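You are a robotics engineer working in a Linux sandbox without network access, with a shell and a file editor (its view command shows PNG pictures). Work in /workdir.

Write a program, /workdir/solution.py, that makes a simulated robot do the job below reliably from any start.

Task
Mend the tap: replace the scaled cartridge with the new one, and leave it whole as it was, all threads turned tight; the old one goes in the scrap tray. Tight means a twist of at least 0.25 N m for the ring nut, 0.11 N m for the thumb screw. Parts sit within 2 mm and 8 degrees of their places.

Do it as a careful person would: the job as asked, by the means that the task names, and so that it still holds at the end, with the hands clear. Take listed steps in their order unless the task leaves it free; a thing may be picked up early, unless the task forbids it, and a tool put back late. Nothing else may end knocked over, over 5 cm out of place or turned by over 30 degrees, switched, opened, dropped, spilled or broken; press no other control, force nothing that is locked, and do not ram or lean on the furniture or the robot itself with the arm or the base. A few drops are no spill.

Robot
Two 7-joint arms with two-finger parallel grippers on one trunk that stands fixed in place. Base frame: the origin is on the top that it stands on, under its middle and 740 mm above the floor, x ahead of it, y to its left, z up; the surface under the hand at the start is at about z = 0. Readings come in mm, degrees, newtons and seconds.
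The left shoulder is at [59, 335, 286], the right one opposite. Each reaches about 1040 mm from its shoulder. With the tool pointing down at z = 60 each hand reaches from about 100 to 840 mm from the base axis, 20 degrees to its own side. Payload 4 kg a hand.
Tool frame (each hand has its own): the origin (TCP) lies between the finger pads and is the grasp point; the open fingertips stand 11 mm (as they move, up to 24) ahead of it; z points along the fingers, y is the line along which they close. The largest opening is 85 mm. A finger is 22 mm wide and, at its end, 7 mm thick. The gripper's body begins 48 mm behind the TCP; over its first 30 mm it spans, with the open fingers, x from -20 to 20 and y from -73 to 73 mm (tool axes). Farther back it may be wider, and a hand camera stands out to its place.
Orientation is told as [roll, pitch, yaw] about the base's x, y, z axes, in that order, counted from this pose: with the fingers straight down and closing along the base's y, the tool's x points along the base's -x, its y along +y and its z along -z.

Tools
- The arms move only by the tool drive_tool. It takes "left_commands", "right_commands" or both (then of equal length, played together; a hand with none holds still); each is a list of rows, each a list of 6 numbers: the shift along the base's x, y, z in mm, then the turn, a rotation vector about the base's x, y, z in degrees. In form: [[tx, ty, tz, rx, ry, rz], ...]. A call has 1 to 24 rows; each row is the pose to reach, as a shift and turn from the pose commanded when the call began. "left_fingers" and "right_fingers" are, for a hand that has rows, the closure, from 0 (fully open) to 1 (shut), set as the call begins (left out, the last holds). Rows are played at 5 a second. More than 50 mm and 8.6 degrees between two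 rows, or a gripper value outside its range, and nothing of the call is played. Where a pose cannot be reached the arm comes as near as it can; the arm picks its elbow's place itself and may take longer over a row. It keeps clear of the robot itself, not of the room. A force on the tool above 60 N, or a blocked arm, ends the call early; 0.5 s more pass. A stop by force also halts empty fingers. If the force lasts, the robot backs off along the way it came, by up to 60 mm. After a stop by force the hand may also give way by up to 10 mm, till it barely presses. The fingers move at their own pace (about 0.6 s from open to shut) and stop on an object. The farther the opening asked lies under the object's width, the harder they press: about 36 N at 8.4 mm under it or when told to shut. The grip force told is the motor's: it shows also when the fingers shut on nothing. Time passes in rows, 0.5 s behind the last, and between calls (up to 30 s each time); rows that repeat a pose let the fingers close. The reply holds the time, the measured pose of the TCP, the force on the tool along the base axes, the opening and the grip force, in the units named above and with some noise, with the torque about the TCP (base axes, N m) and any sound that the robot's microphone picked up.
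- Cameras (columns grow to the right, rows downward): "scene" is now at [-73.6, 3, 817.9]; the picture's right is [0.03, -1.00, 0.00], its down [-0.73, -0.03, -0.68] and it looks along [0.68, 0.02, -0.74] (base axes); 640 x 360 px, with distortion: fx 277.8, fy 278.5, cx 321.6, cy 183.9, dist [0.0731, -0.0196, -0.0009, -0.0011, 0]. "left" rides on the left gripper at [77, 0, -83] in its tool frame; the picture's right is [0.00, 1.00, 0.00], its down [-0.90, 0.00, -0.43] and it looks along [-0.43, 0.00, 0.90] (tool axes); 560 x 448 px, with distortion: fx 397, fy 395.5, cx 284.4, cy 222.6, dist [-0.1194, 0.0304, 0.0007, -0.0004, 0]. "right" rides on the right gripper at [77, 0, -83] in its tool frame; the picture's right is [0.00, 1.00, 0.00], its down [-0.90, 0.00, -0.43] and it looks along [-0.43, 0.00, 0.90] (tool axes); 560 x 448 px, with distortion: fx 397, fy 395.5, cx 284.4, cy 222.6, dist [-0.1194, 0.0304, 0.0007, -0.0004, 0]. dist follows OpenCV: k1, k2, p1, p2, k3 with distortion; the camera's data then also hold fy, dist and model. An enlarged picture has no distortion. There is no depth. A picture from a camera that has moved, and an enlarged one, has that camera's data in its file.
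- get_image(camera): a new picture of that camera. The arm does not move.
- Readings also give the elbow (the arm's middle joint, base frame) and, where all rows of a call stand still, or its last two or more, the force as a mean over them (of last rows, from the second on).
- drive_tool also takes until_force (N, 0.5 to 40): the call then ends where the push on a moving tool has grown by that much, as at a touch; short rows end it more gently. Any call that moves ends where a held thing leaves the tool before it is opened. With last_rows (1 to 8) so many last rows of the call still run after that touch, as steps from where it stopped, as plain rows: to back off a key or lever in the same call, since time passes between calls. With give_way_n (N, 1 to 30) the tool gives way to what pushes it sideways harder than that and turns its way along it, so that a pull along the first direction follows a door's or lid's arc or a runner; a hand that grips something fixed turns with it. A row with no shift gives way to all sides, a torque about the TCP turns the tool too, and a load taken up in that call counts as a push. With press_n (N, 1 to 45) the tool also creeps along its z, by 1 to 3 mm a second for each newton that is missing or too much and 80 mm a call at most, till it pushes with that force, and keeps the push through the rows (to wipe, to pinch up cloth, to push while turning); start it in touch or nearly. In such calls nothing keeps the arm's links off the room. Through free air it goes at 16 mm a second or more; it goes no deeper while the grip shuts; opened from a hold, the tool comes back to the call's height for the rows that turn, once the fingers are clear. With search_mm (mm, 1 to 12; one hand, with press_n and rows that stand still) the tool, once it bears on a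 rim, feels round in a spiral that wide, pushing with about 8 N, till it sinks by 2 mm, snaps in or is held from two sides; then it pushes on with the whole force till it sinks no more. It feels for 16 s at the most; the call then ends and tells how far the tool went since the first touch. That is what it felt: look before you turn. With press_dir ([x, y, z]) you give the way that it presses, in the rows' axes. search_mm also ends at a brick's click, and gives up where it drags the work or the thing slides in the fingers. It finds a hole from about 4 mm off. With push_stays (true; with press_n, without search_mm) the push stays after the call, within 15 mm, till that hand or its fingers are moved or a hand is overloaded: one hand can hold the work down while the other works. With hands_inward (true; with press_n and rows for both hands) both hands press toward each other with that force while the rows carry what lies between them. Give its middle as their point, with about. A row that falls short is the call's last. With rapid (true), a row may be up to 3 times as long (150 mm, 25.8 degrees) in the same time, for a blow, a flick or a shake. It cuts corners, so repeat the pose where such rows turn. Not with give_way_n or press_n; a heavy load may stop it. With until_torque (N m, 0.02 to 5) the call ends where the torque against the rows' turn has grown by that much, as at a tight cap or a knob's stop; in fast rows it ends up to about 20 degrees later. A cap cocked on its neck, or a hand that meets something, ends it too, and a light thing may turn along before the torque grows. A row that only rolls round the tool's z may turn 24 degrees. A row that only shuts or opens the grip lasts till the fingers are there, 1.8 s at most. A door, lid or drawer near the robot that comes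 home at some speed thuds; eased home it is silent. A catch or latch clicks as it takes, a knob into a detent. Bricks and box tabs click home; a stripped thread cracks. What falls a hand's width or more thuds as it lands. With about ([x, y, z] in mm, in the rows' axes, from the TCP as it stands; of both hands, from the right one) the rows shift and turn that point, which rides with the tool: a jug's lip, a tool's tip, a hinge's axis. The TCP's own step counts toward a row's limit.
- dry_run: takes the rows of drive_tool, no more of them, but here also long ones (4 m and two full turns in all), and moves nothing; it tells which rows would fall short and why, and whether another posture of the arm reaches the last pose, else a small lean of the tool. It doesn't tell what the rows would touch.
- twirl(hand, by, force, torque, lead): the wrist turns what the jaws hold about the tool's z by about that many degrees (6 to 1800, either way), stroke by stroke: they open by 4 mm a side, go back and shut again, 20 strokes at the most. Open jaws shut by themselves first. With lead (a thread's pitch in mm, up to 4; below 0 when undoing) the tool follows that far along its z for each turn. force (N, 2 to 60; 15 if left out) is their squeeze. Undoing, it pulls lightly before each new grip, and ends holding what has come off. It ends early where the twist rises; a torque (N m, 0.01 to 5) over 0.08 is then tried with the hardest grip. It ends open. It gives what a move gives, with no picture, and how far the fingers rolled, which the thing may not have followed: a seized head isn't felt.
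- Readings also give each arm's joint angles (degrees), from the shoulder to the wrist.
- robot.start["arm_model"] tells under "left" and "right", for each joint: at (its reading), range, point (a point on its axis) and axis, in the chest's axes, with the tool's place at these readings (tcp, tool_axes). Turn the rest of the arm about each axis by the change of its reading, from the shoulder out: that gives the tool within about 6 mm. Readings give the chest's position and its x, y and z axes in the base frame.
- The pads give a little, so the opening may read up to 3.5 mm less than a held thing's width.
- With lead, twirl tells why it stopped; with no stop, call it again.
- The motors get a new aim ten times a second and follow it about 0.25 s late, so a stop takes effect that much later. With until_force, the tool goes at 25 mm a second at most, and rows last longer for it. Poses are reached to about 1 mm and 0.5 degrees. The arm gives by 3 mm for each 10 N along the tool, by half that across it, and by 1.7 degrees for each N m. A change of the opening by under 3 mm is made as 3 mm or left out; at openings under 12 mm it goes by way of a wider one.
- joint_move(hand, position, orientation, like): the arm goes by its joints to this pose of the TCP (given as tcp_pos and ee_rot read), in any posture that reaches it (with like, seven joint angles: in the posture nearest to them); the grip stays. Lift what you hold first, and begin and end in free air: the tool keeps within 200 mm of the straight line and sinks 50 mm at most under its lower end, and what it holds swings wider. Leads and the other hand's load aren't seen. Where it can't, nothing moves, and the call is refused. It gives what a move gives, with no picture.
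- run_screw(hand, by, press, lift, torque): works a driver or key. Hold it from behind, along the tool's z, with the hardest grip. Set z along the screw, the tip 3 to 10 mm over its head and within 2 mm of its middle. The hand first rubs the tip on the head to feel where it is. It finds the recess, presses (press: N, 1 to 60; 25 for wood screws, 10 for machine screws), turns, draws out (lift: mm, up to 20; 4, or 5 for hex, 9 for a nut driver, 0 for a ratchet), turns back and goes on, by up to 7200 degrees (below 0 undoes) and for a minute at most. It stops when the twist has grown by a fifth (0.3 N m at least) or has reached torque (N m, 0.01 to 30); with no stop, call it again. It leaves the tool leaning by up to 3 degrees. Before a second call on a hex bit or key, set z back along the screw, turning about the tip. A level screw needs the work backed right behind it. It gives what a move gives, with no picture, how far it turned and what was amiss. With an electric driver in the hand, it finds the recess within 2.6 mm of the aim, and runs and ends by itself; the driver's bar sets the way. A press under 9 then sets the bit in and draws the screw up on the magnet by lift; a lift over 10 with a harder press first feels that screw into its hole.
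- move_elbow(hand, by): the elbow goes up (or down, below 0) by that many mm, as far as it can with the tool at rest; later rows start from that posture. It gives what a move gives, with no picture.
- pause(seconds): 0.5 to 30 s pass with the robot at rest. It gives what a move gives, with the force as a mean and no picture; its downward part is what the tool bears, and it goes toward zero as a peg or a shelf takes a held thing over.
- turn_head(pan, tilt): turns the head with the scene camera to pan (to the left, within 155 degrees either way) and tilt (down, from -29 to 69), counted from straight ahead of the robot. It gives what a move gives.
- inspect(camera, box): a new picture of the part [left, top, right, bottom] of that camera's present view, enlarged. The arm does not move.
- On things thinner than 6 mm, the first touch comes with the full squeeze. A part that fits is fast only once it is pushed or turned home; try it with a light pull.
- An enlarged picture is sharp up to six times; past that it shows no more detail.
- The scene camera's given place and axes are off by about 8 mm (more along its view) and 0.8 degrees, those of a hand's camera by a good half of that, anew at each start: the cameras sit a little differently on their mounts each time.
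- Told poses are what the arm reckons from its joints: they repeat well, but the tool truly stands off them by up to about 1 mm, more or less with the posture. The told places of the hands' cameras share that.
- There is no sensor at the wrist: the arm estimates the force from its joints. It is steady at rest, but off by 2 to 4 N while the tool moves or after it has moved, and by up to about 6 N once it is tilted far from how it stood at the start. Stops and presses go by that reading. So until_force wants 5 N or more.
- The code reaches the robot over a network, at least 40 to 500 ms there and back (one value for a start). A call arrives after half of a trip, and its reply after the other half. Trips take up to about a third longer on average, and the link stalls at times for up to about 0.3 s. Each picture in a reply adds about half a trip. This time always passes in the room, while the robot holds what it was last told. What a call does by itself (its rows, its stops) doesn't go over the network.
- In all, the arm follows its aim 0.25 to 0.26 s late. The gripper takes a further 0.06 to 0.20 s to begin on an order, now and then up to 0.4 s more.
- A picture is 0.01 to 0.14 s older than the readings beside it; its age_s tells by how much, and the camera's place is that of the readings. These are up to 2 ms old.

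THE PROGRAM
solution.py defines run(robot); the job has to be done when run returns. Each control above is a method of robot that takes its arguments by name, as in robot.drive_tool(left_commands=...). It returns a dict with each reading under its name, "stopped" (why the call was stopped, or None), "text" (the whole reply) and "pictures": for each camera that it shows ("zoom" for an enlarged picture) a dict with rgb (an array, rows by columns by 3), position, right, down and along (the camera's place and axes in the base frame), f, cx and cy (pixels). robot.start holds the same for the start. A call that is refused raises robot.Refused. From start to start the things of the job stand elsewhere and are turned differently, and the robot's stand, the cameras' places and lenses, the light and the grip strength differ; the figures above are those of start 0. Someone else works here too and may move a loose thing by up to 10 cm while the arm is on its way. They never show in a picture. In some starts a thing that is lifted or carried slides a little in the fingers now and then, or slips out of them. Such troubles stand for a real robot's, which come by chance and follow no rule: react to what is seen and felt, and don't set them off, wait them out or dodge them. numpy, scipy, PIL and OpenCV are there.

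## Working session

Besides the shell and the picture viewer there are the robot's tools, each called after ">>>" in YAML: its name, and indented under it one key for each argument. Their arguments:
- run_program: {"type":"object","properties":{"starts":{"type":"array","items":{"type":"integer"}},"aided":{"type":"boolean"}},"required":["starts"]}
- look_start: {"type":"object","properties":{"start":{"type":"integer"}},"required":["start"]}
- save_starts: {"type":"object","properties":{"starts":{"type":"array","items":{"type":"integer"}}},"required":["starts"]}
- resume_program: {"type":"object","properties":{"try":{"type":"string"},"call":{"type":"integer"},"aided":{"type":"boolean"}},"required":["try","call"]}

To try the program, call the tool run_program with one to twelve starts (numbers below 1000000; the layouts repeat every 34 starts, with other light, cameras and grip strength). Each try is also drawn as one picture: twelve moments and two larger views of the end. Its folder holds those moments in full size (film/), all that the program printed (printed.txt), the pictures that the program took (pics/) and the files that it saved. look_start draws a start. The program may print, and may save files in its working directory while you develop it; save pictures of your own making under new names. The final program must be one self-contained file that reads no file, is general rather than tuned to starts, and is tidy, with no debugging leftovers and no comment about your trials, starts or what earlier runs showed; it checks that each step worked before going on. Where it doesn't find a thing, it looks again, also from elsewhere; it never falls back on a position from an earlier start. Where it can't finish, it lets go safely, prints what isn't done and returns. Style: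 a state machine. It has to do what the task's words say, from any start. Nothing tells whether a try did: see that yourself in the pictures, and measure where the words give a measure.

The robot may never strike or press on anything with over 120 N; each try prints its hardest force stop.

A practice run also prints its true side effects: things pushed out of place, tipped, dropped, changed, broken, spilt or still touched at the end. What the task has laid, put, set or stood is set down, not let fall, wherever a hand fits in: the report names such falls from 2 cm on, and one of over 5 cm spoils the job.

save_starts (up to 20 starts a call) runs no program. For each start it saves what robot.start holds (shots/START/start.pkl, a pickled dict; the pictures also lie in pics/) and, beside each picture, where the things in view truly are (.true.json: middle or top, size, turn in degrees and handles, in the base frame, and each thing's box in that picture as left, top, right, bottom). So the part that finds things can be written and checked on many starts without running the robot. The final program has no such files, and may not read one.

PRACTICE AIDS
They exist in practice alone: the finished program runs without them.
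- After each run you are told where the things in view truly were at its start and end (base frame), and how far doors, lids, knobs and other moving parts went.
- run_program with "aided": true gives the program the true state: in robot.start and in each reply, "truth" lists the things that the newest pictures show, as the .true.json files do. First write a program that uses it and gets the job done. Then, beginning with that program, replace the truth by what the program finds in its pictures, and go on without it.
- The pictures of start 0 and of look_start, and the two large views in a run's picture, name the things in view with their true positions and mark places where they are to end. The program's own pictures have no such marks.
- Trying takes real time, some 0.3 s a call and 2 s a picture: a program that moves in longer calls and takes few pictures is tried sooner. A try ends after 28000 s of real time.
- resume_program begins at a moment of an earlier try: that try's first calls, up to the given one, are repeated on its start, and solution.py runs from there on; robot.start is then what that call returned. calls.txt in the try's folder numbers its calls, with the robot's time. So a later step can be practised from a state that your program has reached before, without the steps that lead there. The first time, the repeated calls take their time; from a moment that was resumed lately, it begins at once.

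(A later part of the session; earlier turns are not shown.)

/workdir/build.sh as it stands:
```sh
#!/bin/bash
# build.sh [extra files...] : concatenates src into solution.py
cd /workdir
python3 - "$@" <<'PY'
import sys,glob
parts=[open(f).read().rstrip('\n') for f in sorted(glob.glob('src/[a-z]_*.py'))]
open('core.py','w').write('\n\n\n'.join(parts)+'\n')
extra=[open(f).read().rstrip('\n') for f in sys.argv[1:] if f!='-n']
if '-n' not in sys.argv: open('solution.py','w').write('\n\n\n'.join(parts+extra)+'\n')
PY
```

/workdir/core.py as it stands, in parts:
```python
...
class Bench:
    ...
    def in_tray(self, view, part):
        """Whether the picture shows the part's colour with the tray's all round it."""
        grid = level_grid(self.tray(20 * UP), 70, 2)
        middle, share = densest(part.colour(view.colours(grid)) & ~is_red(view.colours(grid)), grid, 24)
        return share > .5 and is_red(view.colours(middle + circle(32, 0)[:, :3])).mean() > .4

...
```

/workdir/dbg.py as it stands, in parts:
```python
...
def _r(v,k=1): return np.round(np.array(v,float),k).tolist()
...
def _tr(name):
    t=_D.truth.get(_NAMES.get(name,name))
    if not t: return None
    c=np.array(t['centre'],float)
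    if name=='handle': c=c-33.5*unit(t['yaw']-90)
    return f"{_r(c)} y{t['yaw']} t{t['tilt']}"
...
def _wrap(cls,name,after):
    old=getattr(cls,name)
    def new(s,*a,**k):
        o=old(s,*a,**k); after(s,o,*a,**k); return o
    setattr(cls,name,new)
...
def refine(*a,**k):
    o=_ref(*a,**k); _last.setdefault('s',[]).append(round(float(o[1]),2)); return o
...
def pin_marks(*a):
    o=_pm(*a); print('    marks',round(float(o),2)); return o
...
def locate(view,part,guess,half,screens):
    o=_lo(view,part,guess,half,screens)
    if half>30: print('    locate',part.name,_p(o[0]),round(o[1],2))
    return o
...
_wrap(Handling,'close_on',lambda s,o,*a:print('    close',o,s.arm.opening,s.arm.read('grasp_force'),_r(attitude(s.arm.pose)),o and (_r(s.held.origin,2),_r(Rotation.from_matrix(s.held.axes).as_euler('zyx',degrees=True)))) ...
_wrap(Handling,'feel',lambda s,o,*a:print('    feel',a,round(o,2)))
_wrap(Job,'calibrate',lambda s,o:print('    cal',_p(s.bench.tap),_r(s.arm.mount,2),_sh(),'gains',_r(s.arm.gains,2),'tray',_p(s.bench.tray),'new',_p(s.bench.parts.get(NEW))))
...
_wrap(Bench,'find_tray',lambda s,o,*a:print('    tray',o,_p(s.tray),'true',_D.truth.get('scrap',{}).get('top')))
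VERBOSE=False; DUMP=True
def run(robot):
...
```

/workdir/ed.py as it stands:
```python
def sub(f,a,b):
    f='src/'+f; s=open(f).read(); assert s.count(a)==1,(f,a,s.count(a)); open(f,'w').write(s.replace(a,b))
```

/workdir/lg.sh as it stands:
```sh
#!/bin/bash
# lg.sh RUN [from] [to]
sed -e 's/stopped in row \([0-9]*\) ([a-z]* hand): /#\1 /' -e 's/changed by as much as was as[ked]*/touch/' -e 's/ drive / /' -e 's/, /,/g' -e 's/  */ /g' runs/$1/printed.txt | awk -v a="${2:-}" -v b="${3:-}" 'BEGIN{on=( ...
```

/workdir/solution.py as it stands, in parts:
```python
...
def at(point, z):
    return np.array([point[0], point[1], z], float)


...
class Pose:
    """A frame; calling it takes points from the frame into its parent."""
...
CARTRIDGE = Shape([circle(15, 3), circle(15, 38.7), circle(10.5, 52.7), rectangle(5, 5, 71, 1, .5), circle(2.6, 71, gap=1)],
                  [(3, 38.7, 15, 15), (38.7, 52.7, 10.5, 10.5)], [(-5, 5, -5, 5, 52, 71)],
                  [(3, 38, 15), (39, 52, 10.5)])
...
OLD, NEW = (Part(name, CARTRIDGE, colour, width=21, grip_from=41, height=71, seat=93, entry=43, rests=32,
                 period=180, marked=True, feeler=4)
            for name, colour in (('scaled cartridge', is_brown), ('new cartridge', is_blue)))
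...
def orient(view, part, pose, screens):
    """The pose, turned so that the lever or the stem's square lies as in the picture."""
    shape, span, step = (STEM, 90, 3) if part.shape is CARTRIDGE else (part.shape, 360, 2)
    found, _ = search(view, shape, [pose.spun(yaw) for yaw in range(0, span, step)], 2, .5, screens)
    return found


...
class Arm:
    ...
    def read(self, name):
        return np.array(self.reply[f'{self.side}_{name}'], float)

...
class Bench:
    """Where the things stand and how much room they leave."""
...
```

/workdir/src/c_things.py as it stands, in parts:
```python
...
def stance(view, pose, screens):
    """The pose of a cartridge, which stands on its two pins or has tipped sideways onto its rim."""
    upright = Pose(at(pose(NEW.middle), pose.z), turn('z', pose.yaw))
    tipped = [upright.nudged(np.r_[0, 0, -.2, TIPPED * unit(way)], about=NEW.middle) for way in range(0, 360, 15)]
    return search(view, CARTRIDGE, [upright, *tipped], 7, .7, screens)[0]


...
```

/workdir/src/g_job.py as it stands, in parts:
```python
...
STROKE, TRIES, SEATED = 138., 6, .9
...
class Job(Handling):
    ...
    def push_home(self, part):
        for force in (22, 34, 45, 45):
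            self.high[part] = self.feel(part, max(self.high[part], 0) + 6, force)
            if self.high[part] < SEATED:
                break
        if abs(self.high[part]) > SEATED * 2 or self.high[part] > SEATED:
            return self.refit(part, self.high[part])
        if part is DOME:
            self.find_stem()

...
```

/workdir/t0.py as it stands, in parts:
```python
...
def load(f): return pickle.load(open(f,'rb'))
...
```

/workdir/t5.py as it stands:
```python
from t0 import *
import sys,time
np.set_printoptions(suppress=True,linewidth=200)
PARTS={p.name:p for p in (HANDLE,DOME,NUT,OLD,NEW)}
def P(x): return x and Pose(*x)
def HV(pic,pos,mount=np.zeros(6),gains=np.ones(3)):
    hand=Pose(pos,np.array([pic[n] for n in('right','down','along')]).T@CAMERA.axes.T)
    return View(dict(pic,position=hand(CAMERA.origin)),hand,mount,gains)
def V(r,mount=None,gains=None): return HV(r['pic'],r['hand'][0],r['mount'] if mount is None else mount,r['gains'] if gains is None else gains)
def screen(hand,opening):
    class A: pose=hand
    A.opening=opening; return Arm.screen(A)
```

View /workdir/my/m.png

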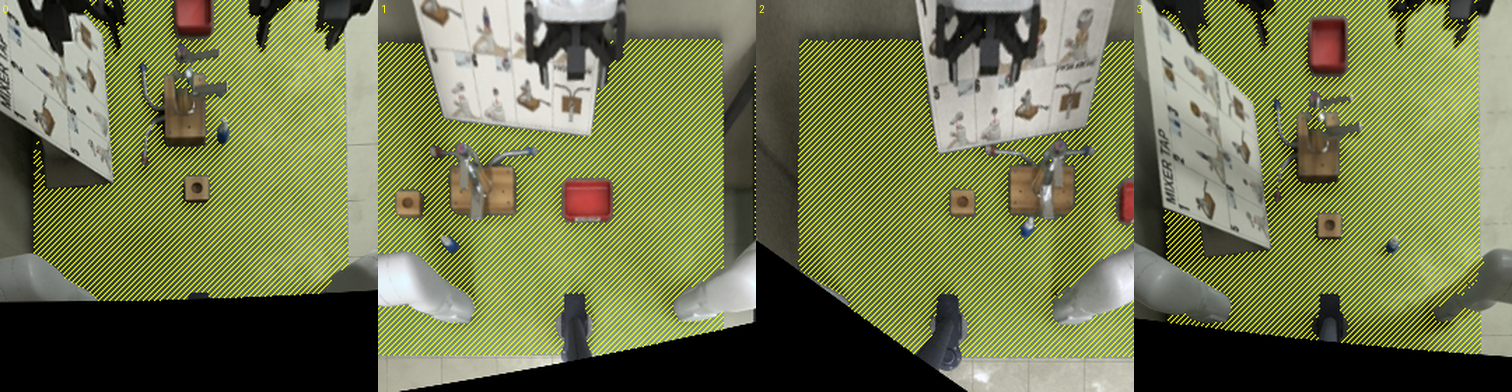

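```bash
cd /workdir && python3 - <<'E'
from ed import sub
sub('g_job.py',"if abs(self.high[part]) > SEATED * 2 or self.high[part] > SEATED:","if not -2 < self.high[part] < SEATED:")
s=open('dbg.py').read()
s=s.replace("print('    feel',a,round(o,2))","print('    feel',a[0].name,a[1:],round(o,2))")
s=s.replace("VERBOSE=False","_wrap(Bench,'still_bare',lambda s,o,*a:o or print('    NOT BARE',_r(a[1])))\n_wrap(Bench,'in_tray',lambda s,o,*a:print('    in tray',o,_tr('scaled cartridge')))\n_wrap(Arm,'untangle',lambda s,o:print('    UNTANGLE',_r(s.read('joint angles'),0)))\nVERBOSE=False")
s=s.replace("    if name=='handle': c","    if name in('handle','mixer handle'): c")
open('dbg.py','w').write(s)
E
./build.sh dbg.py && python3 -m pyflakes solution.py 2>&1 | head; python3 -c "import solution"; cat > c13.py <<'E'
from t5 import *
M=load('my/mounts.pkl')
class R: pass
for run in ('023_start0','023_start2','023_start26'):
    r=load(f'runs/{run}/d022.pkl'); v=V(r,M[run][0]); b=Bench(None); t=r['truth']['scaled cartridge']; b.tray=Pose(at(r['truth']['scrap']['top'],0)); print(b.in_tray(v,OLD))
    sc=[screen(v.hand,r['width'])]; p,m=locate(v,OLD,Pose(at(t['centre'],4)),10,sc); p=stance(v,p,sc); p=orient(v,OLD,p,sc); g=float(p.tilt>5); p,sh=refine(v,CARTRIDGE,p,[2,2,g/2,g,g,3],sc); print(m,p(OLD.middle).round(1),round(p.tilt,1),round(p.yaw,1),sh,t['centre'],t['yaw'])
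    for k in (24,):
        r=load(f'runs/{run}/d0{k}.pkl'); v=V(r,M[run][0]); t=r['truth']['new cartridge']; sc=[screen(v.hand,r['width'])]
        p,m=locate(v,NEW,Pose(at(t['centre'],0)),10,sc); p=stance(v,p,sc); p=orient(v,NEW,p,sc); g=float(p.tilt>5); p,sh=refine(v,CARTRIDGE,p,[2,2,g/2,g,g,3],sc); print(m,p(OLD.middle).round(1),round(p.tilt,1),round(p.yaw,1),sh,t['centre'],t['yaw'],pin_marks(v,p,sc))
E
python3 c13.py
```

```text
python3.13: No module named pyflakes
True
0.2572895385123943 [890.3  -9.1  39.8] 13.4 69.7 0.6954872432531536 [890.0, -8.0, 39.0] -20.0
0.3320808256415208 [532.9 -74.4  35.5] 0.0 37.0 0.8042481591871233 [532.0, -74.0, 36.0] 127.0 -0.9060313
True
0.24959171060683974 [344.8 -35.5  39.4] 13.2 50.8 0.6492714910978638 [345.0, -35.0, 39.0] -130.0
0.3424038384834921 [229.8 344.8  35.5] 0.0 66.7 0.7200858441280773 [230.0, 345.0, 36.0] -113.0 0.8473573
True
0.35117437777677074 [ 353.7 -542.6   39.5] 0.0 39.6 0.6736315422721694 [354.0, -542.0, 40.0] -140.0
0.48974691726167574 [ 274.3 -213.    35.5] 0.0 0.2 0.813533877393651 [274.0, -213.0, 36.0] 90.0 -0.7802787
```

>>> run_program:
  starts: [0,2,26,5]
  aided: true

```text
start 0: the program ran to its end; ended at 803 s after 354 calls; force stops 0; side effects: none; picture: runs/024_start0/film.png
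truly, at the start (base frame, mm): new cartridge middle [532.0, -74.0, 36.0], turned 127.0 degrees; mixer handle middle [600.0, -3.0, 162.0], turned 0.0 degrees; dome cover middle [600.0, 30.0, 131.0], turned 0.0 degrees; thumb screw middle [600.0, 30.0, 169.0], turned 0.0 degrees; scrap top [890.0, 0.0, 4.0], turned 0.0 degrees; tap leaflet middle [616.0, 346.0, 133.0], turned 3.0 degrees; cartridge holder middle [385.0, 0.0, 9.0], turned 0.0 degrees
truly, at the end (base frame, mm): new cartridge middle [600.0, 30.0, 128.0], turned 179.0 degrees; mixer handle middle [602.0, -3.0, 162.0], turned 3.0 degrees; dome cover middle [600.0, 30.0, 131.0], turned 14.0 degrees; thumb screw middle [600.0, 30.0, 169.0], turned 86.0 degrees; scaled cartridge middle [887.0, -7.0, 39.0], turned -20.0 degrees; scrap top [890.0, 0.0, 4.0], turned 0.0 degrees; cartridge holder middle [385.0, 0.0, 9.0], turned 0.0 degrees; tap leaflet middle [616.0, 346.0, 133.0], turned 3.0 degrees; scrap tray middle [890.0, 0.0, 15.0], turned 0.0 degrees
00.0, 30.0, 129.0] y179.0 t0
== fetch the handle t623 j[30.0, 53.0, -12.0, 40.0, 9.0, 87.0, 52.0]
    locate handle [631.3, -165.2, -0.5] y-120.3 t0.0 0.44
    sight [631.6, -164.9, -0.5] y-120.0 t0.0 [0.69] true [630.8, -165.0, 13.0] y-30.0 t0
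    sight [631.5, -164.8, -0.5] y-120.5 t0.0 [0.78] true [630.8, -165.0, 13.0] y-30.0 t0
    sight [631.3, -164.9, -0.5] y-120.6 t0.0 [0.79] true [630.8, -165.0, 13.0] y-30.0 t0
    close True 38.0 36.2 [-120.4, 0.1] ([-0.24, 0.0, 25.9], [179.8, 0.1, 180.0])
== put on the handle t643 j[12.0, 52.0, -8.0, 70.0, 7.0, 58.0, 39.0]
    held [-0.4, 0.14, 25.78] [179.6, 0.6, -179.9] => [601.1, 29.0, 210.2] y-91.4 t0.9 [0.81, 0.8] true [600.0, 29.5, 223.0] y0.0 t0
      [654] drive  p[600.6, 29.8, 174.8] r[0.0, 0.6, -90.6] F[-1.0, -1.5, 2.2] w38.0 stopped in row 14 (right hand): changed by as much as was as  
== tighten the thumb screw t656 j[28.0, 54.0, -14.0, 46.0, 11.0, 80.0, 51.0]
      [662] drive  p[600.9, 29.8, 207.6] r[-0.1, 0.0, -90.6] F[-0.4, -0.2, 1.7] w0.0 stopped in row 11 (right hand): changed by as much as was as  
      [664] drive  p[600.8, 29.9, 207.6] r[-0.1, 0.0, -90.6] F[-0.4, -0.9, 1.5] w0.0 stopped in row 4 (right hand): changed by as much as was ask  
      [665] drive 8 p[601.7, 30.0, 207.5] r[0.2, 0.2, -90.6] F[-1.4, 1.0, 8.0] w0.0   
    feel handle (8,) 2.7
      [782] twirl  p[600.9, 30.5, 192.6] r[0.0, -0.3, -108.3] F[-0.7, -0.1, 1.3] w29.6 the twist at the wrist rose to the torque asked for  
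      [790] drive 8 p[601.2, 29.8, 204.7] r[0.0, 0.3, -108.3] F[-2.1, -1.8, 8.1] w0.0   
    feel handle (4,) -0.1
== check t791 j[25.0, 56.0, -29.0, 40.0, 24.0, 89.0, 28.0]
      [794] move_  p[600.4, 29.7, 234.1] r[0.2, -0.2, -108.3] F[-0.2, -1.2, -0.9] w0.0   OUT OF REACH
      [795] move_  p[600.4, 29.7, 234.0] r[0.2, -0.3, -108.4] F[-0.1, -1.3, -1.0] w0.0   OUT OF REACH
      [796] move_  p[600.8, 29.1, 233.2] r[0.1, -0.2, -108.3] F[-0.5, 0.2, 0.4] w0.0   OUT OF REACH
    sight [600.8, 29.9, 148.5] y-86.8 t0.0 [0.65] true [600.2, 30.5, 162.0] y3.0 t0
The tap is mended.
END {'new cartridge': '[600.0, 30.0, 128.0] y179.0 t0', 'mixer handle': '[600.2, 30.5, 162.0] y3.0 t0', 'ring nut': '[600.0, 30.0, 128.0] y130.0 t0', 'dome cover': '[600.0, 30.0, 131.0] y14.0 t0', 'thumb screw': '[600.0, 30.0, 169.0] y86.0 t0', 'scaled cartridge': '[887.0, -7.0, 39.0] y-20.0 t13', 'cartridge holder': '[385.0, 0.0, 9.0] y0.0 t0', 'tap leaflet': '[616.0, 346.0, 133.0] y3.0 t0', 'scrap tray': '[890.0, 0.0, 15.0] y0.0 t0'}

start 2: the program ran to its end; ended at 779 s after 392 calls; force stops 0; side effects: none; picture: runs/024_start2/film.png
truly, at the start (base frame, mm): new cartridge middle [230.0, 345.0, 36.0], turned -113.0 degrees; mixer handle middle [347.0, 250.0, 162.0], turned -90.0 degrees; dome cover middle [380.0, 250.0, 131.0], turned -90.0 degrees; thumb screw middle [380.0, 250.0, 169.0], turned -90.0 degrees; scrap top [350.0, -40.0, 4.0], turned -90.0 degrees; scrap tray middle [350.0, -40.0, 15.0], turned -90.0 degrees; cartridge holder middle [350.0, 465.0, 9.0], turned -90.0 degrees; tap leaflet middle [665.0, 145.0, 133.0], turned -97.0 degrees
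truly, at the end (base frame, mm): mixer handle middle [347.0, 248.0, 162.0], turned -88.0 degrees; dome cover middle [380.0, 250.0, 131.0], turned -46.0 degrees; thumb screw middle [380.0, 250.0, 169.0], turned -98.0 degrees; scaled cartridge middle [352.0, -39.0, 40.0], turned -131.0 degrees; scrap top [350.0, -40.0, 4.0], turned -90.0 degrees; cartridge holder middle [350.0, 465.0, 9.0], turned -90.0 degrees; tap leaflet middle [665.0, 145.0, 133.0], turned -97.0 degrees; scrap tray middle [350.0, -40.0, 15.0], turned -90.0 degrees
46] true [276.5, 100.0, 13.0] y-90.0 t0
    sight [276.4, 99.5, -0.5] y179.8 t0.0 [0.63] true [276.5, 100.0, 13.0] y-90.0 t0
    close True 38.0 38.8 [-180.4, 0.1] ([-0.26, 0.0, 26.2], [-179.9, 0.1, -180.0])
== put on the handle t626 j[58.0, 26.0, 14.0, 130.0, -14.0, 26.0, -32.0]
    held [-0.42, -0.05, 25.85] [-179.8, 0.8, -179.8] => [380.5, 248.9, 209.8] y179.7 t0.6 [0.71, 0.71] true [380.5, 249.0, 223.0] y-90.0 t0
      [636] drive  p[380.3, 248.8, 174.7] r[-0.1, 0.6, 178.9] F[-1.7, 0.8, 0.7] w38.0 stopped in row 13 (left hand): changed by as much as was ask  
== tighten the thumb screw t638 j[41.0, 14.0, 32.0, 120.0, -10.0, 48.0, -2.0]
      [643] drive  p[379.9, 249.7, 207.6] r[0.1, 0.1, 179.2] F[-1.5, 0.8, 2.0] w0.0 stopped in row 10 (left hand): changed by as much as was ask  
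      [644] drive  p[380.2, 249.6, 207.6] r[0.1, 0.2, 179.2] F[-0.8, 0.7, 1.0] w0.0 stopped in row 3 (left hand): changed by as much as was aske  
      [646] drive 8 p[380.2, 249.6, 207.5] r[0.1, 0.2, 179.2] F[-2.5, 1.1, 7.8] w0.0   
    feel handle (8,) 2.7
      [760] twirl  p[381.2, 250.3, 192.1] r[0.1, 0.0, -156.9] F[-0.6, -0.1, -1.8] w29.6 the twist at the wrist rose to the torque asked for  
      [766] drive  p[380.4, 249.5, 204.6] r[0.1, 0.0, -156.9] F[-0.9, 0.3, 2.5] w0.0 stopped in row 10 (left hand): changed by as much as was ask  
      [768] drive 8 p[380.4, 249.5, 204.6] r[0.2, 0.0, -156.9] F[-2.9, 0.7, 9.8] w0.0   
    feel handle (4,) -0.2
== check t769 j[61.0, 13.0, 57.0, 116.0, -13.0, 58.0, -21.0]
      [771] move_  p[379.7, 250.8, 236.5] r[-0.3, 0.1, -156.9] F[-1.9, -0.7, -1.4] w0.0   OUT OF REACH
      [771] move_  p[379.6, 250.8, 236.6] r[-0.3, 0.1, -156.9] F[-1.9, -0.7, -1.4] w0.0   OUT OF REACH
      [772] move_  p[379.7, 250.8, 236.6] r[-0.3, 0.1, -156.9] F[-1.9, -0.7, -1.4] w0.0   OUT OF REACH
      [773] move_  p[379.6, 250.8, 236.6] r[-0.3, 0.1, -156.9] F[-1.9, -0.7, -1.3] w0.0   OUT OF REACH
    sight [380.5, 249.5, 148.5] y-178.0 t0.0 [0.65] true [380.5, 249.2, 162.0] y-88.0 t0
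The tap is mended.
END {'new cartridge': '[380.0, 249.0, 128.0] y-90.0 t0', 'mixer handle': '[380.5, 249.2, 162.0] y-88.0 t0', 'ring nut': '[380.0, 250.0, 128.0] y41.0 t0', 'dome cover': '[380.0, 250.0, 131.0] y-46.0 t0', 'thumb screw': '[380.0, 250.0, 169.0] y-98.0 t0', 'scaled cartridge': '[352.0, -39.0, 40.0] y-131.0 t0', 'cartridge holder': '[350.0, 465.0, 9.0] y-90.0 t0', 'tap leaflet': '[665.0, 145.0, 133.0] y-97.0 t0', 'scrap tray': '[350.0, -40.0, 15.0] y-90.0 t0'}

start 26: the program ran to its end; ended at 814 s after 379 calls; force stops 0; side effects: none; picture: runs/024_start26/film.png
truly, at the start (base frame, mm): new cartridge middle [274.0, -213.0, 36.0], turned 90.0 degrees; mixer handle middle [347.0, -250.0, 162.0], turned -90.0 degrees; dome cover middle [380.0, -250.0, 131.0], turned -90.0 degrees; thumb screw middle [380.0, -250.0, 169.0], turned -90.0 degrees; scrap top [350.0, -540.0, 4.0], turned -90.0 degrees; cartridge holder middle [350.0, -35.0, 9.0], turned -90.0 degrees; scrap tray middle [350.0, -540.0, 15.0], turned -90.0 degrees; tap leaflet middle [626.0, -156.0, 133.0], turned -80.0 degrees
truly, at the end (base frame, mm): new cartridge middle [380.0, -250.0, 128.0], turned 90.0 degrees; mixer handle middle [347.0, -251.0, 162.0], turned -89.0 degrees; dome cover middle [380.0, -250.0, 131.0], turned -134.0 degrees; thumb screw middle [380.0, -250.0, 169.0], turned -4.0 degrees; scaled cartridge middle [352.0, -541.0, 40.0], turned -140.0 degrees; scrap top [350.0, -540.0, 4.0], turned -90.0 degrees; tap leaflet middle [626.0, -156.0, 133.0], turned -80.0 degrees; cartridge holder middle [350.0, -35.0, 9.0], turned -90.0 degrees; scrap tray middle [350.0, -540.0, 15.0], turned -90.0 degrees
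 13.0] y-91.0 t0
    sight [261.6, -114.8, -0.5] y179.1 t0.0 [0.74] true [261.5, -115.6, 13.0] y-91.0 t0
    close True 38.0 32.7 [-180.7, 0.2] ([-0.33, 0.0, 25.6], [179.8, 0.2, 180.0])
== put on the handle t650 j[37.0, 25.0, -12.0, 133.0, 13.0, 23.0, -61.0]
    held [-0.69, 0.05, 25.31] [-179.8, 1.1, 180.0] => [380.9, -249.8, 209.9] y-179.5 t1.2 [0.72, 0.73] true [380.5, -249.4, 223.0] y-89.0 t0
      [661] drive  p[381.0, -250.1, 174.3] r[-0.1, 0.9, 179.7] F[-1.3, -0.7, 0.0] w38.0 stopped in row 13 (right hand): changed by as much as was as  
== tighten the thumb screw t663 j[10.0, 13.0, -5.0, 119.0, 2.0, 47.0, -16.0]
      [669] drive  p[380.7, -249.8, 209.7] r[-0.2, 0.0, 179.8] F[-0.3, -0.1, 0.9] w0.0 stopped in row 9 (right hand): changed by as much as was ask  
      [670] drive  p[380.8, -250.2, 209.7] r[0.1, 0.0, 179.8] F[-0.5, -0.3, 1.1] w0.0 stopped in row 3 (right hand): changed by as much as was ask  
      [672] drive 8 p[381.6, -249.5, 209.5] r[0.0, 0.2, 179.8] F[0.1, 0.0, 6.8] w0.0   
    feel handle (8,) 4.7
      [793] twirl  p[380.7, -249.8, 192.1] r[-0.1, 0.0, -129.6] F[-0.6, -0.5, -0.1] w29.6 the twist at the wrist rose to the torque asked for  
      [799] drive  p[380.5, -249.5, 204.9] r[-0.1, 0.0, -129.5] F[0.0, -0.5, 0.3] w0.0 stopped in row 9 (right hand): changed by as much as was ask  
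      [801] drive 8 p[380.5, -249.5, 204.9] r[0.0, 0.0, -129.5] F[-1.7, -1.1, 7.5] w0.0   
    feel handle (4,) 0.1
== check t802 j[-23.0, 14.0, -45.0, 114.0, 12.0, 57.0, 23.0]
      [804] move_  p[380.5, -250.0, 235.3] r[0.0, 0.0, -129.5] F[-0.7, -1.6, -0.1] w0.0   OUT OF REACH
      [805] move_  p[380.5, -250.0, 235.3] r[0.0, 0.0, -129.5] F[-0.8, -1.5, -0.3] w0.0   OUT OF REACH
      [806] move_  p[380.5, -250.0, 235.3] r[0.0, 0.0, -129.5] F[-0.8, -1.5, -0.1] w0.0   OUT OF REACH
      [807] move_  p[380.5, -250.0, 235.3] r[0.0, 0.0, -129.5] F[-0.7, -1.7, -0.4] w0.0   OUT OF REACH
    sight [381.4, -249.8, 148.5] y-179.0 t0.0 [0.53] true [380.5, -250.4, 162.0] y-89.0 t0
The tap is mended.
END {'new cartridge': '[380.0, -250.0, 128.0] y90.0 t0', 'mixer handle': '[380.5, -250.4, 162.0] y-89.0 t0', 'ring nut': '[380.0, -250.0, 128.0] y100.0 t0', 'dome cover': '[380.0, -250.0, 131.0] y-134.0 t0', 'thumb screw': '[380.0, -250.0, 169.0] y-4.0 t0', 'scaled cartridge': '[352.0, -541.0, 40.0] y-140.0 t0', 'tap leaflet': '[626.0, -156.0, 133.0] y-80.0 t0', 'cartridge holder': '[350.0, -35.0, 9.0] y-90.0 t0', 'scrap tray': '[350.0, -540.0, 15.0] y-90.0 t0'}

start 5: the program ran to its end; ended at 821 s after 367 calls; force stops 0; side effects: none; picture: runs/024_start5/film.png
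truly, at the start (base frame, mm): new cartridge middle [448.0, 109.0, 33.0], turned 81.0 degrees; mixer handle middle [500.0, -3.0, 162.0], turned 0.0 degrees; dome cover middle [500.0, 30.0, 131.0], turned 0.0 degrees; thumb screw middle [500.0, 30.0, 169.0], turned 0.0 degrees; scrap top [790.0, 0.0, 4.0], turned 0.0 degrees; tap leaflet middle [585.0, 332.0, 133.0], turned -2.0 degrees; cartridge holder middle [285.0, 0.0, 9.0], turned 0.0 degrees
truly, at the end (base frame, mm): new cartridge middle [500.0, 30.0, 128.0], turned 2.0 degrees; mixer handle middle [504.0, -3.0, 162.0], turned 6.0 degrees; dome cover middle [500.0, 30.0, 131.0], turned 16.0 degrees; thumb screw middle [500.0, 30.0, 169.0], turned 62.0 degrees; scaled cartridge middle [794.0, 8.0, 39.0], turned -19.0 degrees; scrap top [790.0, 0.0, 4.0], turned 0.0 degrees; cartridge holder middle [285.0, 0.0, 9.0], turned 0.0 degrees; tap leaflet middle [585.0, 332.0, 133.0], turned -2.0 degrees; scrap tray middle [790.0, 0.0, 15.0], turned 0.0 degrees
r[0.0, 0.1, -145.1] F[-2.9, -1.4, 7.7] w24.8   
    feel dome cover (np.float64(7.637050051640131), 22) 0.6
    stem [500.6, 29.1, 147.7] y-88.1 t0.0 [0.93] true [500.0, 30.0, 129.0] y2.0 t0
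== fetch the handle t641 j[31.0, 41.0, -16.0, 66.0, 11.0, 74.0, 44.0]
    locate handle [425.4, -136.2, -1.3] y-90.4 t0.0 0.42
    sight [425.6, -136.2, -1.3] y-90.3 t0.0 [0.51] true [425.0, -134.5, 13.0] y0.0 t0
    sight [425.4, -135.8, -1.3] y-90.4 t0.0 [0.62] true [425.0, -134.5, 13.0] y0.0 t0
    sight [425.4, -135.8, -1.3] y-91.1 t0.0 [0.71] true [425.0, -134.5, 13.0] y0.0 t0
    close True 37.9 40.3 [-90.4, -0.2] ([-0.08, 0.0, 25.3], [179.2, 0.2, -180.0])
== put on the handle t662 j[20.0, 34.0, -11.0, 111.0, 11.0, 36.0, 51.0]
    held [0.42, 0.1, 24.72] [179.7, -0.2, 179.8] => [501.1, 29.4, 211.5] y-87.8 t0.6 [0.76, 0.76] true [500.8, 29.5, 224.0] y2.0 t0
      [673] drive  p[500.7, 29.3, 173.3] r[-0.1, 0.0, -88.0] F[-1.8, 0.9, -0.6] w37.9 stopped in row 13 (right hand): changed by as much as was as  
== tighten the thumb screw t675 j[31.0, 42.0, -15.0, 70.0, 11.0, 68.0, 45.0]
      [681] drive  p[500.6, 28.8, 207.0] r[-0.1, 0.0, -87.6] F[-1.0, -0.3, 0.5] w0.0 stopped in row 10 (right hand): changed by as much as was as  
      [683] drive  p[500.7, 28.9, 207.0] r[-0.1, 0.0, -88.1] F[-0.7, -0.1, 0.0] w0.0 stopped in row 3 (right hand): changed by as much as was ask  
      [684] drive 8 p[500.7, 28.9, 206.9] r[0.1, 0.0, -88.1] F[-2.6, -1.7, 8.7] w0.0   
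    feel handle (8,) 2.9
      [803] twirl  p[500.1, 29.3, 191.7] r[0.0, -0.2, -105.9] F[0.8, -0.7, -1.8] w29.2 the twist at the wrist rose to the torque asked for  
      [810] drive  p[500.3, 29.0, 204.2] r[0.0, -0.2, -105.9] F[-1.0, 1.4, -0.4] w0.0 stopped in row 9 (right hand): changed by as much as was ask  
      [811] drive 8 p[500.3, 29.1, 204.1] r[0.1, 0.0, -105.9] F[-3.0, -0.6, 8.4] w0.0   
    feel handle (4,) 0.1
== check t812 j[32.0, 40.0, -13.0, 67.0, 8.0, 73.0, 30.0]
    sight [500.7, 29.5, 147.7] y-83.7 t0.0 [0.62] true [500.5, 30.3, 162.0] y6.0 t0
The tap is mended.
END {'new cartridge': '[500.0, 30.0, 128.0] y2.0 t0', 'mixer handle': '[500.5, 30.3, 162.0] y6.0 t0', 'ring nut': '[500.0, 30.0, 128.0] y177.0 t0', 'dome cover': '[500.0, 30.0, 131.0] y16.0 t0', 'thumb screw': '[500.0, 30.0, 169.0] y62.0 t0', 'scaled cartridge': '[794.0, 8.0, 39.0] y-19.0 t13', 'cartridge holder': '[285.0, 0.0, 9.0] y0.0 t0', 'tap leaflet': '[585.0, 332.0, 133.0] y-2.0 t0', 'scrap tray': '[790.0, 0.0, 15.0] y0.0 t0'}
```

```bash
cd /workdir; ./lg.sh 024_start5 | grep -v 'locate' | cut -c1-170 | head -150
```

```text
== survey 
== calibrate t0 j[32.0,4.0,0.0,79.0,0.0,98.0,148.0]
 [24] move_ p[497.0,26.9,240.1] r[-0.3,0.1,-139.5] F[-1.1,0.2,0.2] w85.2 OUT OF REACH
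 [28] move_ p[497.4,30.7,240.0] r[0.1,0.2,163.3] F[-0.4,1.1,0.2] w85.2 OUT OF REACH
 [29] move_ p[497.4,30.7,240.0] r[0.1,0.2,163.3] F[-0.4,1.2,0.4] w85.2 OUT OF REACH
 [30] move_ p[497.4,30.7,240.0] r[0.1,0.2,163.3] F[-0.6,1.3,0.2] w85.2 OUT OF REACH
 [31] move_ p[497.4,30.7,240.0] r[0.1,0.2,163.3] F[-0.3,1.1,0.5] w85.2 OUT OF REACH
 [34] move_ p[499.6,34.3,239.9] r[0.1,-0.2,120.1] F[-0.1,0.5,0.0] w85.2 OUT OF REACH
 [36] move_ p[499.7,34.3,240.1] r[0.1,-0.2,120.1] F[0.8,0.9,0.1] w85.2 OUT OF REACH
 [44] move_ p[500.4,28.5,235.5] r[0.0,0.0,-90.2] F[0.5,0.1,0.3] w85.2 OUT OF REACH
 [51] 8 p[499.8,29.1,204.0] r[0.2,0.1,-89.8] F[-2.5,-2.7,7.3] w0.0 
 feel handle () -1.3
 tray True [788.4,-3.0,-1.3] y0.0 t0.0 true [790.0,0.0,4.0]
 cal [500.4,29.0,-1.3] y-90.0 t0.0 [-0.83,4.62,-2.73,0.11,-0.14,-0.18] [0.64,0.7,0.79,0.84,0.78,0.83,0.77,0.81,0.78,0.82,0.8,0.77,0.91,0.91,0.91,0.87,0.86,0.91] gains [0.
== unscrew the thumb screw t52 j[31.0,41.0,-15.0,66.0,10.0,75.0,44.0]
 [156] p[500.3,30.0,195.1] r[0.3,0.0,-71.7] F[-0.8,1.3,-1.0] w19.6 #8 touch 
== take off the handle t161 j[24.0,44.0,-30.0,68.0,21.0,73.0,55.0]
 [163] move_ p[500.1,30.3,236.0] r[-0.1,0.2,-71.7] F[0.2,0.1,-1.3] w44.4 OUT OF REACH
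 [164] move_ p[500.0,30.4,235.9] r[-0.2,0.2,-71.7] F[0.2,0.6,-1.0] w44.4 OUT OF REACH
 close True 37.9 39.5 [-90.1,-0.2] ([0.18,-0.0,25.4],[-179.9,-0.2,-180.0])
== park the handle t175 j[35.0,40.0,-8.0,68.0,6.0,72.0,47.0]
 held [1.37,0.08,24.35] [-179.5,-4.2,180.0] => [425.3,-135.3,211.8] y-89.6 t4.1 [0.61,0.83] true [425.0,-135.5,223.0] y0.0 t4
 [187] p[425.6,-135.1,24.3] r[0.0,-4.1,-90.5] F[-1.4,0.5,-0.2] w37.9 #10 touch 
 sight [425.4,-136.2,-1.3] y-90.4 t0.0 [0.63] true [425.0,-134.5,13.0] y0.0 t0
== take off the dome cover t191 j[27.0,35.0,-5.0,109.0,10.0,39.0,51.0]
 close True 50.4 39.4 [-140.1,10.1] ([-1.67,0.0,26.1],[-130.0,9.8,180.0])
 [204] p[498.7,27.5,152.7] r[0.0,10.1,-140.1] F[-2.6,-0.5,-1.9] w50.4 heard: pop 
== park the dome cover t208 j[40.0,33.0,2.0,83.0,-2.0,54.0,2.0]
 held [-1.37,0.06,25.69] [-130.0,9.6,-179.9] => [545.2,-166.1,209.8] y-90.1 t0.0 [0.75,0.75] true [545.0,-166.0,226.0] y0.0 t1
 [221] p[543.7,-168.1,24.8] r[0.0,9.6,-140.0] F[-0.4,0.2,-0.7] w50.4 #12 touch 
 sight [545.7,-166.6,-1.3] y-90.0 t0.0 [0.64] true [546.0,-166.0,15.0] y0.0 t0
== unscrew the ring nut t224 j[17.0,38.0,1.0,102.0,-8.0,31.0,31.0]
 [304] p[499.8,29.8,144.9] r[0.2,0.1,-71.6] F[0.4,1.5,-2.6] w43.6 #8 touch 
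== take off the ring nut t308 j[26.0,46.0,-26.0,73.0,21.0,66.0,55.0]
 [310] move_ p[500.6,29.1,236.5] r[-0.1,-0.1,-71.6] F[0.2,0.3,-1.3] w68.8 OUT OF REACH
 [312] move_ p[500.5,29.1,236.5] r[-0.2,-0.1,-71.6] F[0.1,0.0,-1.4] w68.8 OUT OF REACH
 close True 43.6 39.6 [-140.1,0.2] ([0.08,0.0,25.0],[-129.9,-0.2,180.0])
== park the ring nut t326 j[44.0,40.0,10.0,69.0,-7.0,72.0,6.0]
 held [-0.75,0.06,25.35] [-129.9,0.1,180.0] => [634.4,-90.7,210.2] y-90.0 t0.0 [0.83,0.82] true [634.0,-90.0,220.0] y165.0 t0
 [339] p[636.7,-90.0,24.5] r[0.0,0.1,-140.1] F[-1.0,1.2,-0.4] w43.6 #12 touch 
 sight [636.3,-90.4,-1.3] y-90.0 t0.0 [0.82] true [636.0,-89.0,10.0] y165.0 t0
== take off the scaled cartridge t342 j[27.0,55.0,9.0,63.0,-9.0,62.0,23.0]
 close True 20.8 39.6 [-140.2,20.1] ([-17.55,-0.0,65.14],[-39.9,20.1,-180.0])
== scrap the scaled cartridge t368 j[44.0,26.0,8.0,95.0,-7.0,39.0,7.0]
 tray False [788.4,-3.0,-1.3] y0.0 t0.0 true [790.0,0.0,4.0]
 tray True [790.4,-2.0,-1.3] y0.0 t0.0 true [790.0,0.0,4.0]
 held [-18.04,-0.16,65.26] [-39.9,20.2,-179.6] => [778.5,-7.1,168.0] y-19.8 t0.6 [0.77,0.77] true [778.0,-6.0,205.0] y-19.0 t1
 [384] p[786.1,-3.0,70.2] r[0.3,20.2,-160.0] F[-1.5,-1.1,-0.6] w20.8 #11 touch 
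 in tray True [794.0,8.0,39.0] y-19.0 t13
== fetch the new cartridge t387 j[28.0,60.0,13.0,37.0,-11.0,64.0,-1.0]
 marks -0.63
 sight [448.9,108.9,-1.3] y80.9 t0.0 [0.79] true [448.0,109.0,33.0] y81.0 t0
 sight [448.2,109.8,-1.3] y81.9 t0.0 [0.74] true [448.0,109.0,33.0] y81.0 t0
 sight [448.3,110.5,-1.3] y77.6 t0.0 [0.76] true [448.0,109.0,33.0] y81.0 t0
 close True 20.4 39.8 [-88.1,0.1] ([0.49,0.0,64.4],[-14.2,0.1,180.0])
== put on the new cartridge t408 j[47.0,48.0,-3.0,71.0,3.0,61.0,42.0]
 held [-1.33,0.08,65.89] [-12.7,-0.2,180.0] => [498.2,28.8,169.9] y1.5 t0.0 [0.77,0.77] true [498.0,30.0,207.0] y3.0 t0
 [420] p[501.5,29.3,184.4] r[0.0,-0.2,-167.3] F[0.3,0.9,-0.2] w20.4 #12 touch 
 [422] 22 p[503.1,29.9,171.7] r[-0.2,0.1,-167.3] F[-3.2,-0.6,15.9] w20.4 
 [424] 30 p[502.9,30.0,156.0] r[-0.2,0.3,-167.2] F[-7.2,-3.9,28.6] w20.4 
== push home the new cartridge t426 j[47.0,43.0,15.0,73.0,-11.0,65.0,-18.0]
 [431] p[499.3,28.7,187.5] r[0.2,-0.3,-167.2] F[-1.8,0.6,0.5] w0.0 #7 touch 
 [434] 22 p[500.3,29.7,187.4] r[-0.2,0.2,-167.2] F[-7.7,-3.3,22.2] w0.0 
 [435] 8 p[500.3,29.7,187.5] r[0.0,-0.1,-167.2] F[-3.6,0.0,8.8] w0.0 
 feel new cartridge (6,22) 0.5
== fetch the ring nut t436 j[47.0,40.0,15.0,69.0,-10.0,72.0,-19.0]
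 sight [636.4,-91.2,-1.3] y-90.0 t0.0 [0.82] true [636.0,-89.0,10.0] y165.0 t0
 sight [636.1,-91.1,-1.3] y-90.0 t0.0 [0.74] true [636.0,-89.0,10.0] y165.0 t0
 sight [635.8,-90.6,-1.3] y-90.0 t0.0 [0.78] true [636.0,-89.0,10.0] y165.0 t0
 close True 43.2 39.8 [-160.1,0.2] ([0.4,-0.0,24.9],[-109.9,0.0,-180.0])
== put on the ring nut t453 j[27.0,55.0,11.0,63.0,-11.0,63.0,4.0]
 held [0.49,0.13,25.14] [-109.9,0.1,179.7] => [500.6,28.9,210.5] y-75.1 t0.0 [0.82,0.82] true [500.0,30.0,221.0] y-180.0 t0
 [468] p[499.6,28.8,147.7] r[0.2,0.1,-145.2] F[-1.4,0.0,-0.6] w43.2 #13 touch 
== tighten the ring nut t470 j[44.0,42.0,8.0,74.0,-6.0,64.0,0.0]
 [476] p[500.7,28.9,165.8] r[-0.1,-0.3,-145.2] F[-0.6,0.2,-1.0] w28.8 #10 touch 
 [477] p[500.7,29.0,165.8] r[-0.1,-0.3,-145.2] F[-0.9,0.1,-1.1] w28.8 #3 touch 
 [478] 8 p[500.6,29.0,165.7] r[0.0,0.0,-145.3] F[-3.6,-2.2,8.1] w28.8 
 feel ring nut (8,) 5.24
 [576] twirl p[500.3,29.8,141.6] r[-0.1,0.0,-102.8] F[-0.7,1.4,-1.0] w65.5 the twist at the wrist rose to the torque asked for 
 [584] p[500.2,28.9,161.1] r[-0.1,0.0,-102.8] F[-0.6,1.2,-1.8] w27.6 #10 touch 
 [585] 8 p[500.4,29.0,161.0] r[0.0,0.0,-102.8] F[-3.1,-1.8,9.2] w28.1 
 feel ring nut (4,) 0.54
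== fetch the dome cover t586 j[24.0,45.0,-30.0,71.0,22.0,70.0,23.0]
 [590] move_ p[500.9,28.1,232.8] r[-0.1,0.0,-102.8] F[-0.5,2.0,-0.5] w27.6 OUT OF REACH
 [591] move_ p[500.7,28.6,232.6] r[-0.1,0.0,-102.8] F[-0.5,2.3,-0.3] w27.6 OUT OF REACH
 sight [546.0,-166.9,-1.3] y-90.0 t0.0 [0.56] true [546.0,-166.0,15.0] y0.0 t0
 sight [545.7,-166.4,-1.3] y-90.0 t0.0 [0.6] true [546.0,-166.0,15.0] y0.0 t0
 sight [545.9,-166.3,-1.3] y-90.0 t0.0 [0.69] true [546.0,-166.0,15.0] y0.0 t0
 close True 50.9 39.3 [-160.1,-0.1] ([0.45,0.0,25.0],[-109.9,-0.1,180.0])
== put on the dome cover t608 j[19.0,42.0,1.0,91.0,-1.0,47.0,2.0]
 held [0.19,0.08,25.06] [-109.9,0.2,-179.9] => [500.5,28.7,210.8] y-75.0 t0.0 [0.66,0.65] true [500.0,29.0,227.0] y15.0 t1
== push home the dome cover t625 j[38.0,43.0,-2.0,74.0,2.0,62.0,-6.0]
 [631] p[500.2,29.1,170.5] r[0.1,-0.1,-145.1] F[-0.8,0.0,-0.6] w24.8 #11 touch 
 [633] 22 p[500.4,29.8,169.0] r[0.1,0.4,-145.1] F[-7.9,-5.5,23.0] w25.6 heard: snap 
 [635] 8 p[500.6,29.5,169.3] r[0.0,0.1,-145.1] F[-2.9,-1.4,7.7] w24.8 
 feel dome cover (np.float64(7.637050051640131),22) 0.6
 stem [500.6,29.1,147.7] y-88.1 t0.0 [0.93] true [500.0,30.0,129.0] y2.0 t0
== fetch the handle t641 j[31.0,41.0,-16.0,66.0,11.0,74.0,44.0]
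 sight [425.6,-136.2,-1.3] y-90.3 t0.0 [0.51] true [425.0,-134.5,13.0] y0.0 t0
 sight [425.4,-135.8,-1.3] y-90.4 t0.0 [0.62] true [425.0,-134.5,13.0] y0.0 t0
 sight [425.4,-135.8,-1.3] y-91.1 t0.0 [0.71] true [425.0,-134.5,13.0] y0.0 t0
 close True 37.9 40.3 [-90.4,-0.2] ([-0.08,0.0,25.3],[179.2,0.2,-180.0])
== put on the handle t662 j[20.0,34.0,-11.0,111.0,11.0,36.0,51.0]
 held [0.42,0.1,24.72] [179.7,-0.2,179.8] => [501.1,29.4,211.5] y-87.8 t0.6 [0.76,0.76] true [500.8,29.5,224.0] y2.0 t0
 [673] p[500.7,29.3,173.3] r[-0.1,0.0,-88.0] F[-1.8,0.9,-0.6] w37.9 #13 touch 
== tighten the thumb screw t675 j[31.0,42.0,-15.0,70.0,11.0,68.0,45.0]
 [681] p[500.6,28.8,207.0] r[-0.1,0.0,-87.6] F[-1.0,-0.3,0.5] w0.0 #10 touch 
 [683] p[500.7,28.9,207.0] r[-0.1,0.0,-88.1] F[-0.7,-0.1,0.0] w0.0 #3 touch 
 [684] 8 p[500.7,28.9,206.9] r[0.1,0.0,-88.1] F[-2.6,-1.7,8.7] w0.0 
 feel handle (8,) 2.9
 [803] twirl p[500.1,29.3,191.7] r[0.0,-0.2,-105.9] F[0.8,-0.7,-1.8] w29.2 the twist at the wrist rose to the torque asked for 
 [810] p[500.3,29.0,204.2] r[0.0,-0.2,-105.9] F[-1.0,1.4,-0.4] w0.0 #9 touch 
 [811] 8 p[500.3,29.1,204.1] r[0.1,0.0,-105.9] F[-3.0,-0.6,8.4] w0.0 
 feel handle (4,) 0.1
== check t812 j[32.0,40.0,-13.0,67.0,8.0,73.0,30.0]
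 sight [500.7,29.5,147.7] y-83.7 t0.0 [0.62] true [500.5,30.3,162.0] y6.0 t0
The tap is mended.
END {'new cartridge': '[500.0,30.0,128.0] y2.0 t0','mixer handle': '[500.5,30.3,162.0] y6.0 t0','ring nut': '[500.0,30.0,128.0] y177.0 t0','dome cover': '[500.0,30.0,131.
```

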